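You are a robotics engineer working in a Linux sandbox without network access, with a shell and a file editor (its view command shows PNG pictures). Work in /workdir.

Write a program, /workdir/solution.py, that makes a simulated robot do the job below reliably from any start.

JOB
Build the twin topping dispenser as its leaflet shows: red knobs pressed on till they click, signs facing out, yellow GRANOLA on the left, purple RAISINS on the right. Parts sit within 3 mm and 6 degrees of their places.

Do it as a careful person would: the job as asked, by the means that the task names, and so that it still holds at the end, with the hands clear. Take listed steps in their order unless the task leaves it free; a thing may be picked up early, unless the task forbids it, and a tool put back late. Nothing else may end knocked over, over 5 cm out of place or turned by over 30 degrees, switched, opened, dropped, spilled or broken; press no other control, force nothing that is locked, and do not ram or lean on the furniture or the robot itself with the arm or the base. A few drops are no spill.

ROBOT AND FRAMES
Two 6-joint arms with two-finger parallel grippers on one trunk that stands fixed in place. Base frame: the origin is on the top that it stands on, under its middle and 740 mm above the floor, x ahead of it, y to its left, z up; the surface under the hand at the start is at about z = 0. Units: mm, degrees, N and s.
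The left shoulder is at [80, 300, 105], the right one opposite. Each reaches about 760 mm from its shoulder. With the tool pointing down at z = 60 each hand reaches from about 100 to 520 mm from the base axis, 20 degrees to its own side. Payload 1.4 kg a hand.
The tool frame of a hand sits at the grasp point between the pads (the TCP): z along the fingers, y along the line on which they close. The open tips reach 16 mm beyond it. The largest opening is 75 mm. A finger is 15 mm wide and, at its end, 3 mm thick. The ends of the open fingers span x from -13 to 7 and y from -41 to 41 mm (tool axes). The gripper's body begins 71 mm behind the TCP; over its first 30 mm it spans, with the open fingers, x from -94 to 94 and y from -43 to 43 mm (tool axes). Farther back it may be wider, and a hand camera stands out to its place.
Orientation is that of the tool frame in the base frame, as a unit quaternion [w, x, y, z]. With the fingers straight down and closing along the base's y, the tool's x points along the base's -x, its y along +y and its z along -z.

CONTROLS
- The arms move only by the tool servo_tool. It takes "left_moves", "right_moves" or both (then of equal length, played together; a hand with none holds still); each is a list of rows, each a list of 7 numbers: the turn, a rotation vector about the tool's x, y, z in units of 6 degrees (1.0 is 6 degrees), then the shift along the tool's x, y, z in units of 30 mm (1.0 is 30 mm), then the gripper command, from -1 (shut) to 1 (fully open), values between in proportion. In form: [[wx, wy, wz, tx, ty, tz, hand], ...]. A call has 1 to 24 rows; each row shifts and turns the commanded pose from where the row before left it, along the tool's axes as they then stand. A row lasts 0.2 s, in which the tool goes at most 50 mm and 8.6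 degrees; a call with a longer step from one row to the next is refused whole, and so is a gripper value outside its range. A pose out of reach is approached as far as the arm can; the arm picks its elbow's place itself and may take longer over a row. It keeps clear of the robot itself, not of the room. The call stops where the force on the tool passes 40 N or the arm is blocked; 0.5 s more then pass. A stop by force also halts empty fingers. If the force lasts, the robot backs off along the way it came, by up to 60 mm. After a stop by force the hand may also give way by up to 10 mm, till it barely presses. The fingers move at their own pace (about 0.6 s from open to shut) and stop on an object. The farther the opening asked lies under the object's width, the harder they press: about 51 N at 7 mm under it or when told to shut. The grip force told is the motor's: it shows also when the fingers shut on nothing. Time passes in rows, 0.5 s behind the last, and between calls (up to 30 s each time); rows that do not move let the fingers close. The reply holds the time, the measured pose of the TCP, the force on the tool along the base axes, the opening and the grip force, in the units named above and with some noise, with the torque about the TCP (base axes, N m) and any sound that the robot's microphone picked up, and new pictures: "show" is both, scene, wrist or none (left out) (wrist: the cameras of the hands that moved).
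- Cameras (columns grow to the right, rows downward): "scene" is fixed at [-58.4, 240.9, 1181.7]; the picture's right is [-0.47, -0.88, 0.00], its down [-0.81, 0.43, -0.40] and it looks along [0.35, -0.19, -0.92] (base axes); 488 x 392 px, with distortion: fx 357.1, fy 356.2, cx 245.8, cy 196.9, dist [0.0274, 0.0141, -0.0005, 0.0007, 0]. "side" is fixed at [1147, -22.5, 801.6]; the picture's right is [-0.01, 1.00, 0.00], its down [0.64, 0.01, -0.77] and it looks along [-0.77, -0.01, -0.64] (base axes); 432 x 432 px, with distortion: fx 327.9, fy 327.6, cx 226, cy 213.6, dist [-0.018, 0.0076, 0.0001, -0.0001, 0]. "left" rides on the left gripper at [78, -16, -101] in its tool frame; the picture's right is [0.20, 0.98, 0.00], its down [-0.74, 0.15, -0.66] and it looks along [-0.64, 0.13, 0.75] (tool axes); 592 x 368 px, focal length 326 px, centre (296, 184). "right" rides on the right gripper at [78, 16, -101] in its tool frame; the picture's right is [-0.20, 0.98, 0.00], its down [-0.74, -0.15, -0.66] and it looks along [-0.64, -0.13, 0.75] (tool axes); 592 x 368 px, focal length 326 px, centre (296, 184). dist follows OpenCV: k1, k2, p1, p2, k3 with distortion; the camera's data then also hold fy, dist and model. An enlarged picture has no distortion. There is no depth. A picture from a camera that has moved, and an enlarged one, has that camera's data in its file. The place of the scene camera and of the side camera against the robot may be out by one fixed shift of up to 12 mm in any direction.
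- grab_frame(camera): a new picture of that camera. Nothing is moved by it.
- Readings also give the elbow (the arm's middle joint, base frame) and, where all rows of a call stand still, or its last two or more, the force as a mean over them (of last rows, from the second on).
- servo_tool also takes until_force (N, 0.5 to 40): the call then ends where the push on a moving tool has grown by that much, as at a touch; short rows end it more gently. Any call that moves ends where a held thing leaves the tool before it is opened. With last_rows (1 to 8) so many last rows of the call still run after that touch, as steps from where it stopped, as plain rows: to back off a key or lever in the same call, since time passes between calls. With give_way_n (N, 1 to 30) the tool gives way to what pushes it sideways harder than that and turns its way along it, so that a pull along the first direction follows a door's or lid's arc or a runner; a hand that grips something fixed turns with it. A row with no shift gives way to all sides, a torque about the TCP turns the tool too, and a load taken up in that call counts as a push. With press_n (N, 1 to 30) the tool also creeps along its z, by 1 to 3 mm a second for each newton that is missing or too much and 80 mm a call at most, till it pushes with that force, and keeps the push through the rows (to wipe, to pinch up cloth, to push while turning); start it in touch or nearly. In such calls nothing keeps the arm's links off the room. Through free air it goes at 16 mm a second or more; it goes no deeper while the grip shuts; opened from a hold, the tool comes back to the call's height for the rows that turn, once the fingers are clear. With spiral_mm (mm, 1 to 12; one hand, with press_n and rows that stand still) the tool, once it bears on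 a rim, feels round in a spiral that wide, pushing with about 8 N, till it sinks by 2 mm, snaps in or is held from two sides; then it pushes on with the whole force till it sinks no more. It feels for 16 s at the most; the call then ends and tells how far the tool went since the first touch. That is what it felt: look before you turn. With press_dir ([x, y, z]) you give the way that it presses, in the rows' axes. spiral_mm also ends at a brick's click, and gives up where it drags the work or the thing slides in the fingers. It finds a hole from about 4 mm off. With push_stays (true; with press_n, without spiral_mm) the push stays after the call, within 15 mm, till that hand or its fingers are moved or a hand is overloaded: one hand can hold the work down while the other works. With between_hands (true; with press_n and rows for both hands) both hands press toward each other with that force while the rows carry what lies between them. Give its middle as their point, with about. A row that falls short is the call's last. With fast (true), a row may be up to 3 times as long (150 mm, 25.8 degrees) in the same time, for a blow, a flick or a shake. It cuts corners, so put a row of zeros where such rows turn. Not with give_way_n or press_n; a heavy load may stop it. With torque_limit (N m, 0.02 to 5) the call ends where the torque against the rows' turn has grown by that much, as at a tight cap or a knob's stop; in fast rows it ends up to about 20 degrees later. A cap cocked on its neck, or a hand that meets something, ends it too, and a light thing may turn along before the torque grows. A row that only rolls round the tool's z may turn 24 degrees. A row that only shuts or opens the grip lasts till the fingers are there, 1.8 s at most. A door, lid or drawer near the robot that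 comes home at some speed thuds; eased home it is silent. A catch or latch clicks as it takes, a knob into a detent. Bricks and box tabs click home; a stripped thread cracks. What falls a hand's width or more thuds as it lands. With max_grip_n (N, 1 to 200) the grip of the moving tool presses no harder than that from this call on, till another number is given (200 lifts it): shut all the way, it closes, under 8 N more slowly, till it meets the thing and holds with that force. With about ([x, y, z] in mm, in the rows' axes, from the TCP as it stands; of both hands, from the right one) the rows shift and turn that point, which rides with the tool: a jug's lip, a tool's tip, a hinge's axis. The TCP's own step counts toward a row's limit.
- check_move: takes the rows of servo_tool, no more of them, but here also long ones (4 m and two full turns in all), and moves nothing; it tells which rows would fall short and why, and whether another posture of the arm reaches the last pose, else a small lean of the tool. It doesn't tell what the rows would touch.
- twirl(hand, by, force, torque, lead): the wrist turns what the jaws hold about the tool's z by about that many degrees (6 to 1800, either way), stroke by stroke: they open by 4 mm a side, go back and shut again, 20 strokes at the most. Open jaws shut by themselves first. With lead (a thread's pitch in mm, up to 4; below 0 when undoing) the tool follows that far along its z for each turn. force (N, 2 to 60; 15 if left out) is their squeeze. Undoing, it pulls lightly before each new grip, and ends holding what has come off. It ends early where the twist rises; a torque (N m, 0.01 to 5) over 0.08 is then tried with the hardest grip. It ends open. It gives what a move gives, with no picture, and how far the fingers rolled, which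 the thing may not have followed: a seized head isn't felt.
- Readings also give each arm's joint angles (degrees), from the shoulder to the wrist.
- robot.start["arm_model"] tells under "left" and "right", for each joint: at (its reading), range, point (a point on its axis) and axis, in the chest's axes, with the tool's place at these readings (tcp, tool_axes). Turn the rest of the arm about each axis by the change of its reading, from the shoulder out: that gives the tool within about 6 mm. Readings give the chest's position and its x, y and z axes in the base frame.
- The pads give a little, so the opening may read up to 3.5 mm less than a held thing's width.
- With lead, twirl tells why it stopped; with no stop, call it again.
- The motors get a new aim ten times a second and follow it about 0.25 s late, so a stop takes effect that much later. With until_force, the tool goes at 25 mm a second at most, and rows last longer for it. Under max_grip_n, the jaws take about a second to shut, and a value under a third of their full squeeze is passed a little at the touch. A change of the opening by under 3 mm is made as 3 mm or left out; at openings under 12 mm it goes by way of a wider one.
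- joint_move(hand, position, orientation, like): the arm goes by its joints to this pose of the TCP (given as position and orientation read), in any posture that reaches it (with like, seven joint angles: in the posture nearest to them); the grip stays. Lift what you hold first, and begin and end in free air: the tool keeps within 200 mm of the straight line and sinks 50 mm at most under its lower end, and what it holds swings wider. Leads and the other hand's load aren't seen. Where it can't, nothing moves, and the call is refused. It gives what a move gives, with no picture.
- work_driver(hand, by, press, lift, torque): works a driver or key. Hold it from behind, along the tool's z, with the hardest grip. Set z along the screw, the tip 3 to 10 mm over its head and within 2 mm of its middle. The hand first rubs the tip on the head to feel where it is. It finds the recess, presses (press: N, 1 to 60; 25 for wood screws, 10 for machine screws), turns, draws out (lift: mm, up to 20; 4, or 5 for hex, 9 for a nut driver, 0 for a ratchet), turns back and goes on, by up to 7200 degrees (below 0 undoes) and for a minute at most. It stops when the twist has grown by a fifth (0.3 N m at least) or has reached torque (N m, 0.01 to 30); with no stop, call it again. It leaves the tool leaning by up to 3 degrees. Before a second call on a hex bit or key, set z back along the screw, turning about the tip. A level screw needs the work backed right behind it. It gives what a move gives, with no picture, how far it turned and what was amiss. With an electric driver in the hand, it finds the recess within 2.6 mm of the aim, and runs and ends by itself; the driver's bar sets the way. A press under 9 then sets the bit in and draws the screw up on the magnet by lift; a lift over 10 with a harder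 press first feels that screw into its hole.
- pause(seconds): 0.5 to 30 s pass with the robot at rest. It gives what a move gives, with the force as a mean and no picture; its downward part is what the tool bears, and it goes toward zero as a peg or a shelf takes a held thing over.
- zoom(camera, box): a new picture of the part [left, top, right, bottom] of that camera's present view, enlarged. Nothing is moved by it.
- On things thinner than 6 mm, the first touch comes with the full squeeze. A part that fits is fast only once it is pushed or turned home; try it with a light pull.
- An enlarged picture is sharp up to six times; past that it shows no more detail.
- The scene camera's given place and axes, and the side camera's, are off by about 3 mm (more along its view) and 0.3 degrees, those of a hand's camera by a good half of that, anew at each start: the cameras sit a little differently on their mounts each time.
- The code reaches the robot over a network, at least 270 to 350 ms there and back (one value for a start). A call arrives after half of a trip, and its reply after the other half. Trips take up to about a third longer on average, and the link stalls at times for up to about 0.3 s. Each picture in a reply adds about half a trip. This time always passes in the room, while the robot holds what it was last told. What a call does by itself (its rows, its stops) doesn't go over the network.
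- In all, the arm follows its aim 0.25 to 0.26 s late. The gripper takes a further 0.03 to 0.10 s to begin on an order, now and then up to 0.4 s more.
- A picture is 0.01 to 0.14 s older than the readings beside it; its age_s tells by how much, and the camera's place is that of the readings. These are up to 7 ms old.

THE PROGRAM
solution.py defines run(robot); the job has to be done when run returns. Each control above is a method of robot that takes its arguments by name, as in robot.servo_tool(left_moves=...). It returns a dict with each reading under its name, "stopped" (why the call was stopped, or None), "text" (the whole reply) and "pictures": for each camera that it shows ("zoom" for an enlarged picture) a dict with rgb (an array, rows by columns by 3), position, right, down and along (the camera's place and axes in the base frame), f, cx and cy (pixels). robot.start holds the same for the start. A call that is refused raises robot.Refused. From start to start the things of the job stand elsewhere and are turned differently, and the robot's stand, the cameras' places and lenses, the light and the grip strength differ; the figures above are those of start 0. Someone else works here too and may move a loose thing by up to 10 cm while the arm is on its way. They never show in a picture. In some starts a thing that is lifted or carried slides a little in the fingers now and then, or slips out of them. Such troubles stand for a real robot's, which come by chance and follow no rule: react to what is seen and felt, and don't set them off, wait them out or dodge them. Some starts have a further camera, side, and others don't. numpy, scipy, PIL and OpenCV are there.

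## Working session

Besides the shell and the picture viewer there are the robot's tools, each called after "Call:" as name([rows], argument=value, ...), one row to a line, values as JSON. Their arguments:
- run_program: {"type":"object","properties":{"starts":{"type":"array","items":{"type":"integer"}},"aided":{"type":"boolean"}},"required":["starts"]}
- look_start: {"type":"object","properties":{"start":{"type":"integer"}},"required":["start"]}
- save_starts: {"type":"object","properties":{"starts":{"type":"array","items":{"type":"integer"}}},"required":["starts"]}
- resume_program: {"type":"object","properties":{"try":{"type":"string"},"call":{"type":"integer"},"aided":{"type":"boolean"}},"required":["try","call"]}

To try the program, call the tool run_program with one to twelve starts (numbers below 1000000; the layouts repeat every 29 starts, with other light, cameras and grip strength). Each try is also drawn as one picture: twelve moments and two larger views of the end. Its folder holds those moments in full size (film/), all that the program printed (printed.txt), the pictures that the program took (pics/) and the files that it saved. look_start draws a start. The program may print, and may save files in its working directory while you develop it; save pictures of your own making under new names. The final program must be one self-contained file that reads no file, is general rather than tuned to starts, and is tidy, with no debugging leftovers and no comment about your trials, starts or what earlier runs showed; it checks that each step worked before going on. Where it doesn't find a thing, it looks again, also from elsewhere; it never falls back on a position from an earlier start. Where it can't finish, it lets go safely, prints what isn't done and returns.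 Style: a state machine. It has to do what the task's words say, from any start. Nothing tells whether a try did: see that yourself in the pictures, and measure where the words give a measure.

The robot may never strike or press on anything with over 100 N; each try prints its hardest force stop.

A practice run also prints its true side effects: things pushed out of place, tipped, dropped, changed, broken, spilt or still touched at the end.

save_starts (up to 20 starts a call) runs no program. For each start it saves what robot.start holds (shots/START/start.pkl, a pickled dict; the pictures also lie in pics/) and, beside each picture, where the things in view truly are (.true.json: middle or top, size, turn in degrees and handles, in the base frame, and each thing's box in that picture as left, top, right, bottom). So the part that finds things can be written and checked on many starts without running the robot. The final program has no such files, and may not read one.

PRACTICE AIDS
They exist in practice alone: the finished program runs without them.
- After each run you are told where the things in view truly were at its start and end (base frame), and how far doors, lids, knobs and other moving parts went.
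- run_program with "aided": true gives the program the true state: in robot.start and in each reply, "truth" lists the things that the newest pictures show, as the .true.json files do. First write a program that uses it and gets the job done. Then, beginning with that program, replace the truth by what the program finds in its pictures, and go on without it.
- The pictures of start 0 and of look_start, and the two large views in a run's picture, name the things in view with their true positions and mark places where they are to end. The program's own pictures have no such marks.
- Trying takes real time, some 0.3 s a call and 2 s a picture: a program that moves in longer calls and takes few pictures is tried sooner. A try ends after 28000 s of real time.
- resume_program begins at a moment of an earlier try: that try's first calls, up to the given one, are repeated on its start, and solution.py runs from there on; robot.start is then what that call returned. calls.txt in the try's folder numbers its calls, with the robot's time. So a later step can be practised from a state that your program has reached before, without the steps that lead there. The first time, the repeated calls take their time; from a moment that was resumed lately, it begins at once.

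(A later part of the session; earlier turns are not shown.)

View /workdir/v/a.png

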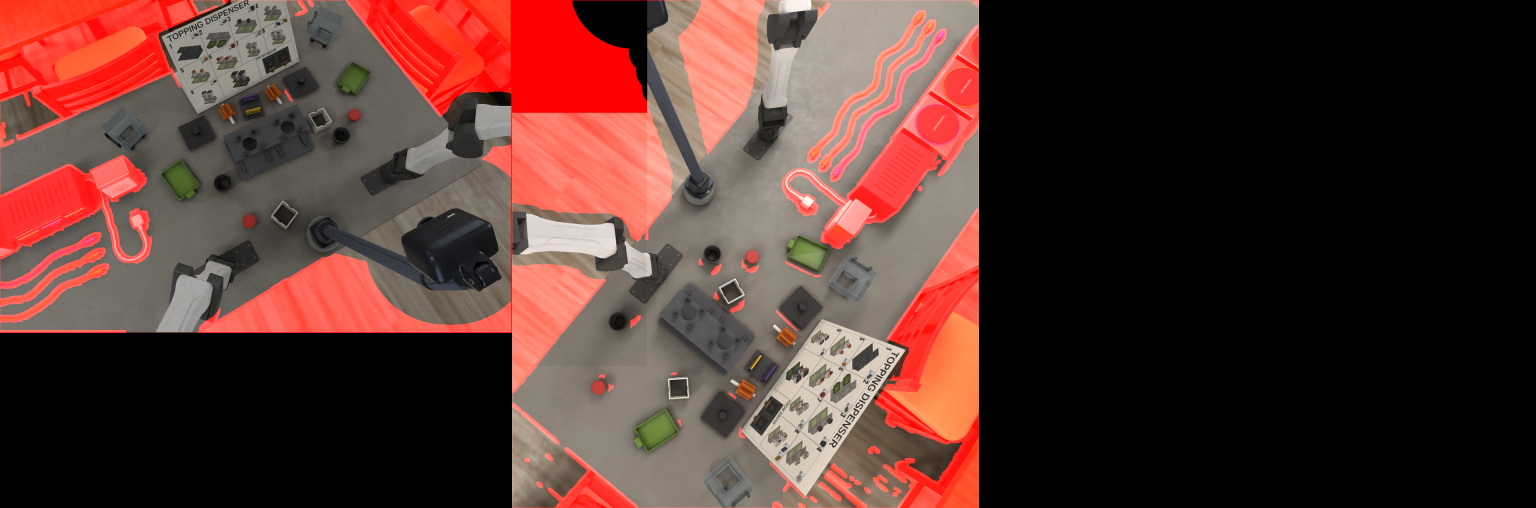

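```bash
cd /workdir && wc -l src/*.py tools/*.py
```

```text
   119 src/a_base.py
   165 src/b_shape.py
   137 src/c_models.py
   330 src/d_vision.py
   173 src/e_arm.py
   171 src/f_rig.py
    97 src/g_kinds.py
   329 src/h_plan.py
   205 src/i_sight.py
   305 src/j_job.py
    10 tools/c1.py
    23 tools/dev.py
    96 tools/harness.py
     8 tools/lib.py
    18 tools/mont.py
    19 tools/t1.py
    20 tools/t2.py
    32 tools/t3.py
    29 tools/t4.py
    16 tools/t5.py
    26 tools/t6.py
     9 tools/t7.py
  2337 total
```

```bash
cd /workdir && cat src/a_base.py src/b_shape.py src/c_models.py
```

```text
"""Builds the twin topping dispenser with a two-armed robot. Units: mm, degrees, N."""
import itertools

import cv2
import numpy as np
from scipy import ndimage
from scipy.spatial import ConvexHull

cv2.setNumThreads(1)

# ---------------------------------------------------------------- poses

X, Y, Z = np.eye(3)
SIDE = {"left": 1, "right": -1}
OTHER = {"left": "right", "right": "left"}


def unit(v):
    v = np.asarray(v, float)
    return v / np.maximum(np.linalg.norm(v, axis=-1, keepdims=True), 1e-12)


def norm(v):
    return float(np.linalg.norm(v))


def cross(a, b):
    return a[..., [1, 2, 0]] * b[..., [2, 0, 1]] - a[..., [2, 0, 1]] * b[..., [1, 2, 0]]


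def wrap(deg, period=360.0):
    return (deg + period / 2) % period - period / 2


def shift(x, y=None, z=None):
    T = np.eye(4)
    T[:3, 3] = x if y is None else (x, y, z)
    return T


def turn(axis, deg=None):
    """A turn by deg about axis, or by a rotation vector in degrees."""
    w = np.asarray(axis, float) if deg is None else unit(axis) * deg
    T = np.eye(4)
    T[:3, :3] = cv2.Rodrigues(np.radians(w))[0]
    return T


def inv(T):
    U = np.eye(4)
    U[:3, :3] = T[:3, :3].T
    U[:3, 3] = -U[:3, :3] @ T[:3, 3]
    return U


def apply(T, points):
    return np.asarray(points, float) @ T[:3, :3].T + T[:3, 3]


def rotvec(T):
    return np.degrees(cv2.Rodrigues(np.ascontiguousarray(T[:3, :3]))[0].ravel())


def twist(T):
    """The six numbers of a pose: rotation vector, then shift."""
    return np.concatenate([rotvec(T), T[:3, 3]])


def untwist(d):
    T = turn(d[:3])
    T[:3, 3] = d[3:]
    return T


def mirror(x=1, y=1):
    return np.diag([x, y, 1.0, 1.0])


def turns(axis, count):
    return np.array([turn(axis, 360 * k / count) for k in range(count)])


def moved(T, step):
    """Poses shifted by a step along the base axes."""
    T = np.array(T)
    T[..., :3, 3] += step
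    return T


def flat(x, y, yaw, z=0.0):
    return shift(x, y, z) @ turn(Z, yaw)


def yaw_of(T):
    return float(np.degrees(np.arctan2(T[1, 0], T[0, 0])))


def apart(A, B):
    """Distance and angle between two poses."""
    return norm(A[:3, 3] - B[:3, 3]), norm(rotvec(inv(A) @ B))


def blend(A, B, s):
    T = A @ turn(rotvec(inv(A) @ B) * s)
    T[:3, 3] = A[:3, 3] + s * (B[:3, 3] - A[:3, 3])
    return T


def axes_pose(point, x, y, z):
    U, _, Vt = np.linalg.svd(np.column_stack([x, y, z]))
    T = shift(point)
    T[:3, :3] = U @ Vt
    return T


def quaternion_pose(point, q):
    w, v = q[0], np.array(q[1:])
    return shift(point) @ turn(v, 2 * np.degrees(np.arctan2(norm(v), w)))


# ---------------------------------------------------------------- shapes

EDGE_STEP = 2.0
FIELD_BORDER = 36.0


def box_corners(x, y, z):
    return np.array(list(itertools.product(x, y, z)), float)


def prism(outline, axis, span):
    """Corners of an outline in the two other axes, drawn out along one axis."""
    return np.array([np.insert(np.array(p, float), axis, s) for p in outline for s in span])


def spread_out(points, count):
    """So many of the points, each as far as can be from those before."""
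    chosen = [int(np.argmax(np.linalg.norm(points - points.mean(0), axis=1)))]
    distance = np.full(len(points), np.inf)
    while len(chosen) < count:
        distance = np.minimum(distance, np.linalg.norm(points - points[chosen[-1]], axis=1))
        chosen.append(int(np.argmax(distance)))
    return points[chosen]


class Shape:
    """A rigid thing made of convex pieces. It knows its edges, what it hides and how far away it is."""

    def __init__(self, tint=None):
        self.tint = tint
        self.corners, self.lines, self.pieces, self.inner = [], [], [], []

    def piece(self, corners, at=None, clear=False, edges=True, tinted=True):
        corners = corners if at is None else apply(at, corners)
        hull = ConvexHull(corners)
        planes = hull.equations
        self.pieces.append((np.unique(planes.round(5), axis=0), not clear, corners))
        if tinted:
            mix = np.random.default_rng(len(self.pieces)).dirichlet([0.3] * len(corners), int(hull.area / 40) + 1)
            self.inner.extend(mix @ corners)
        first = len(self.corners)
        self.corners.extend(corners)
        for face, others in enumerate(hull.neighbors if edges else []):
            for k, other in enumerate(others):
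                n1, n2 = planes[face, :3], planes[other, :3]
                if face < other and n1 @ n2 < 0.9999:
                    i, j = np.delete(hull.simplices[face], k) + first
                    self.lines.append((i, j, n1, n2, n1 @ n2 > 0.94, clear, True))

    def box(self, x, y, z, **how):
        self.piece(box_corners(x, y, z), **how)

    def lathe(self, profile, at=None, sides=24):
        """Edges of a body of revolution; the profile (r, z) runs with the material on its left."""
        at = np.eye(4) if at is None else at
        profile = np.array(profile, float)
        angles = np.arange(sides) * 2 * np.pi / sides
        first = len(self.corners)
        for r, z in profile:
            self.corners.extend(apply(at, np.c_[r * np.cos(angles), r * np.sin(angles), np.full(sides, z)]))
        run = unit(np.diff(profile, axis=0))

        def normal(band, k):
            a = (k + 0.5) * 2 * np.pi / sides
            return at[:3, :3] @ (run[band, 1] * np.cos(a), run[band, 1] * np.sin(a), -run[band, 0])

        for band, k in itertools.product(range(len(run)), range(sides)):
            i = first + band * sides + k
            if band:
                j = first + band * sides + (k + 1) % sides
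                self.lines.append((i, j, normal(band - 1, k), normal(band, k), False, False, False))
            if run[band, 1] > 0.2:
                self.lines.append((i, i + sides, normal(band, k - 1), normal(band, k), True, False, False))

    def rod(self, radius, span, at=None, tinted=True):
        """The body of a round piece whose edges come from lathe."""
        outline = (radius - 0.1) * turns(Z, 16)[:, :2, 0]
        self.piece(prism(outline, 2, span), at, edges=False, tinted=tinted)

    def ring(self, profile, sides=12):
        """The body of a hollow round piece with a convex profile (r, z)."""
        stave = np.array([apply(turn(Z, a), (r, 0, z)) for r, z in profile for a in (0, 360 / sides)])
        for at in turns(Z, sides):
            self.piece(stave, at, edges=False)

    def finish(self):
        V = np.array(self.corners)
        self.lower, self.upper = V.min(0), V.max(0)
        self.middle, self.radius = (self.lower + self.upper) / 2, norm(self.upper - self.lower) / 2
        self.hull = V[ConvexHull(V).vertices]
        opaque = [p for p in self.pieces if p[1]]
        self.hiders = [p[0].astype(np.float32) for p in opaque]
        self.hider_middles = np.array([(p[2].max(0) + p[2].min(0)) / 2 for p in opaque])
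        self.hider_radii = np.array([norm(np.ptp(p[2], axis=0)) / 2 for p in opaque])
        self.sample_edges(V)
        self.skin = spread_out(np.vstack([self.points, self.inner]), int(15 + 0.7 * self.radius))
        self.inner = np.random.default_rng(0).permutation(np.array(self.inner))[:40]
        self.sample_distances()
        return self

    def sample_edges(self, V):
        """Put points along the edges, leaving out those that are seams or lie inside."""
        i, j, n1, n2, smooth, clear, hulled = (np.array(c) for c in zip(*self.lines))
        length = np.linalg.norm(V[i] - V[j], axis=1)
        count = np.where(length < 1.2, 0, np.maximum(1, length // EDGE_STEP)).astype(int)
        line = np.repeat(np.arange(len(i)), count)
        along = (np.concatenate([np.arange(c) for c in count]) + 0.5) / count[line]
        points = V[i[line]] + along[:, None] * (V[j] - V[i])[line]
        run, out = unit(V[j] - V[i])[line], unit(n1 + n2)[line]
        angles = np.radians(np.arange(3, 360, 10))[:, None, None]
        ring = points + 0.12 * (np.cos(angles) * out + np.sin(angles) * cross(run, out))
        filled = np.zeros(ring.shape[:2], bool)
        for planes, _, corners in self.pieces:
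            near = np.all((points > corners.min(0) - 0.2) & (points < corners.max(0) + 0.2), axis=1)
            filled[:, near] |= (ring[:, near] @ planes[:, :3].T + planes[:, 3]).max(-1) < 1e-4
        share = filled.mean(0)
        keep = ~hulled[line] | (np.abs(share - 0.5) > 0.04) & (share < 0.9) | smooth[line] & (share < 0.55)
        hollow = hulled[line] & (share > 0.55)
        free = -(filled * 1.0 - 0.5)[:, :, None] * (ring - points)
        out = np.where(hollow[:, None], unit(free.sum(0)), out)
        self.points, self.run, self.out, self.hollow = points[keep], run[keep], out[keep], hollow[keep]
        self.line, self.along = line[keep], along[keep]
        self.n1, self.n2, self.smooth, self.clear = (a[self.line] for a in (n1, n2, smooth, clear))
        self.rank = (np.arange(len(self.line)) * 0.618034) % 1

    def sample_distances(self):
        """A grid of distances: from the pieces' faces close by, from the nearest filled cell farther off."""
        self.cell = float(np.clip(self.radius / 45, 2.0, 7.0))
        self.origin = self.lower - FIELD_BORDER
        size = ((self.upper + FIELD_BORDER - self.origin) / self.cell).astype(int) + 2
        near = np.full(size, 99, np.float32)
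        for planes, _, corners in self.pieces:
            low, high = (((c - self.origin) / self.cell).astype(int) for c in (corners.min(0), corners.max(0)))
            part = tuple(slice(a - 3, b + 5) for a, b in zip(low, high))
            grid = np.moveaxis(np.mgrid[part], 0, -1) * self.cell + self.origin
            near[part] = np.minimum(near[part], (grid @ planes[:, :3].T + planes[:, 3]).max(-1))
        far = ndimage.distance_transform_edt(near > 0.5 * self.cell).astype(np.float32) * self.cell
        self.field = np.where(near < 2 * self.cell, np.where(far > near + self.cell, far - 0.5 * self.cell, near), far)

    def distance(self, points):
        """How far points in the shape's own frame are from it."""
        near = np.clip(points, self.origin, self.upper + FIELD_BORDER)
        cells = np.moveaxis((near - self.origin) / self.cell, -1, 0)
        return ndimage.map_coordinates(self.field, cells, order=1) + np.linalg.norm(points - near, axis=-1)

    def hides(self, eye, points):
        """Which of the points lie behind this shape as seen from the eye, all in its own frame."""
        hidden = np.zeros(len(points), bool)
        rays = (points - eye).astype(np.float32)
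        reach = np.linalg.norm(rays, axis=1)
        offset = self.hider_middles - eye
        ahead = offset @ (rays / reach[:, None]).T
        radii = self.hider_radii[:, None]
        close = ((offset ** 2).sum(1)[:, None] - ahead ** 2 < radii ** 2) & (ahead - radii < reach)
        for k in np.flatnonzero(close.any(1)):
            which = np.flatnonzero(close[k] & ~hidden)
            planes = self.hiders[k]
            rate = planes[:, :3] @ rays[which].T
            rate[np.abs(rate) < 1e-6] = 1e-6
            meet = -(planes[:, :3] @ eye + planes[:, 3]).astype(np.float32)[:, None] / rate
            enter = np.where(rate < 0, meet, 0).max(0, initial=0)
            hidden[which] = enter < np.where(rate > 0, meet, 1).min(0, initial=1)
        return hidden


# ---------------------------------------------------------------- the things of the job
# In its own frame each stands as in the finished dispenser, with the front toward -y.

STATIONS = (-66.0, 66.0)
ALONG_Y = turn(X, 90)
BOTH_SIDES = (mirror(1), mirror(-1))


def corner_plates(shape, foot, tip, bevel, **how):
    """Eight bevelled plates that take the corners of a housing between them."""
    outline = [(30, foot), (32.5, foot), (32.5, tip), (32.2, tip), (30, bevel)]
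    at = how.pop("at", np.eye(4))
    for quarter, side in itertools.product(turns(Z, 4), BOTH_SIDES):
        shape.piece(prism(outline, 1, (18.8, 32.5)), at @ quarter @ side, **how)


def stand_shape():
    s = Shape("dark")
    s.box((-130, 130), (-78, 78), (0, 9))
    s.box((-130, 130), (52, 60), (9, 77))
    s.box((-130, 130), (-36, 60), (77, 85))
    for x in STATIONS:
        at = shift(x, 0, 0)
        s.lathe([(24, 85), (23.15, 85), (23.15, 77)], at)
        s.box((-41.7, 41.7), (41.5, 47), (9, 15), at=at)
        for side in BOTH_SIDES:
            s.piece(prism([(41.7, 50), (46.7, 50), (46.7, -62), (45.7, -62), (41.7, -50.5)], 2, (9, 15)), at @ side)
        corner_plates(s, 85, 108, 104.8, at=at)
    return s.finish()


def pan_shape():
    s = Shape("green")
    s.box((-37.6, 37.6), (-52, 52), (0, 2.4))
    for half in turns(Z, 2):
        s.box((37.6, 40), (-50.4, 50.4), (0, 15.5), at=half)
        s.box((-36, 36), (52, 54.4), (0, 15.5), at=half)
        for side in BOTH_SIDES:
            corner = [(40, 50.4), (38.8, 53.2), (36, 54.4), (36, 52), (37.6, 50.4)]
            s.piece(prism(corner, 2, (0, 15.5)), half @ side, edges=False)
    s.box((-13.6, 13.6), (-70.3, -54.4), (2, 21))
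    return s.finish()


def chute_shape():
    s = Shape("dark")
    s.lathe([(18.5, 0), (21.7, 0), (21.7, 27.6), (28.5, 27.6), (28.5, 38), (25.2, 38), (18.5, 27.5), (18.5, 0)])
    s.ring([(19.3, 0), (21.6, 0), (21.6, 27.6), (19.3, 27.6)])
    s.ring([(19.3, 27.6), (28.4, 27.6), (28.4, 38), (26.2, 38)])
    return s.finish()


def housing_shape():
    s = Shape("white")
    for half in turns(Z, 2):
        s.box((26, 29), (-29, 29), (0, 40), at=half)
        s.box((-5.5, 5.5), (26, 29), (0, 27.2), at=half)
        for side in BOTH_SIDES:
            s.piece(prism([(26, 0), (26, 40), (7.3, 40), (5.5, 36.8), (5.5, 0)], 1, (26, 29)), half @ side)
    return s.finish()


def wheel_shape():
    s = Shape("orange")
    s.lathe([(0, -31.5), (3.8, -31.5), (5, -30), (5, -24.6), (8.9, -24.6), (8.9, 24.6), (5, 24.6), (5, 51),
             (3.8, 52.5), (0, 52.5)], ALONG_Y)
    s.rod(8.9, (-24.6, 24.6), ALONG_Y)
    s.rod(5, (-30, 51), ALONG_Y, tinted=False)
    for sixth in turns(Y, 6):
        s.box((8.5, 22.9), (-22, 22), (-1, 1), at=sixth)
    return s.finish()


def knob_shape():
    s = Shape("red")
    s.lathe([(0, 0), (11.7, 0), (11.7, 16), (20.4, 16), (20.4, 27.3), (19, 29), (0, 29)])
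    s.rod(11.7, (0, 16))
    s.rod(20.2, (16, 27.3))
    s.rod(18.8, (27.3, 29))
    return s.finish()


def hopper_shape():
    s = Shape("clear")
    funnel = np.array([(a - d, b * (a - d), z) for a, z in ((29, 27.7), (48, 49.5)) for d in (0, 2.5) for b in (-1, 1)])
    for quarter in turns(Z, 4):
        s.box((45.5, 48), (-48, 45.5), (49.5, 106), at=quarter, clear=True)
        s.piece(funnel, quarter, clear=True)
        s.box((26.5, 29), (-29, 26.5), (15, 27.7), at=quarter, clear=True, tinted=False)
        s.box((26, 32.5), (-32.5, 26), (12, 15), at=quarter, tinted=False)
    corner_plates(s, 12, 0, 3, tinted=False)
    s.box((-30, 30), (-55.8, -48), (61, 64), tinted=False)
    for side in BOTH_SIDES:
        s.box((26.7, 30), (-54, -48), (64, 92.3), at=side, tinted=False)
        s.box((21.6, 30), (-55.8, -54), (64, 92.3), at=side, tinted=False)
    return s.finish()


def sign_shape(tint):
    s = Shape(tint)
    s.box((-25, 25), (-2, 2), (0, 36))
    return s.finish()


def cover_shape():
    s = Shape("dark")
    s.box((-48, 48), (-48, 48), (7, 10.2))
    s.box((-42.7, 42.7), (-42.7, 42.7), (0, 7))
    s.lathe([(12.7, 10.2), (11.7, 10.2), (11.7, 29), (10.4, 31), (0, 31)])
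    s.rod(11.7, (10.2, 29))
    return s.finish()


def rack_shape():
    s = Shape("dark")
    s.box((-34.5, 34.5), (-42, 42), (0, 3.6))
    for y, side in itertools.product((-26, 26), (1, -1)):
        rail = [(2.5, 3.6), (6.7, 3.6), (6.7, 13.2), (3.8, 13.2), (2.5, 11.3)]
        s.piece(prism(rail, 0, (-28.8, 28.8)), shift(0, y, 0) @ mirror(1, side))
    return s.finish()


def leaflet_shape():
    s = Shape("white")
    s.box((-210, 210), (0, 2), (0, 297), at=turn(X, -30))
    s.piece(prism([(8, 0), (210, 0), (130, 205)], 0, (-140, 140)), edges=False, tinted=False)
    return s.finish()


def finger_shape():
    """A finger, somewhat enlarged, as it hides things from the hand's camera."""
    s = Shape()
    tip = [(x, y, 17.5) for x in (-12, 9) for y in (-1.5, 6)]
    s.piece(np.array(tip + [(x, y, -60) for x in (-88, 12) for y in (-2, 32)], float))
    s.box((-100, 12), (-40, 32), (-72, -57))
    return s.finish()
```

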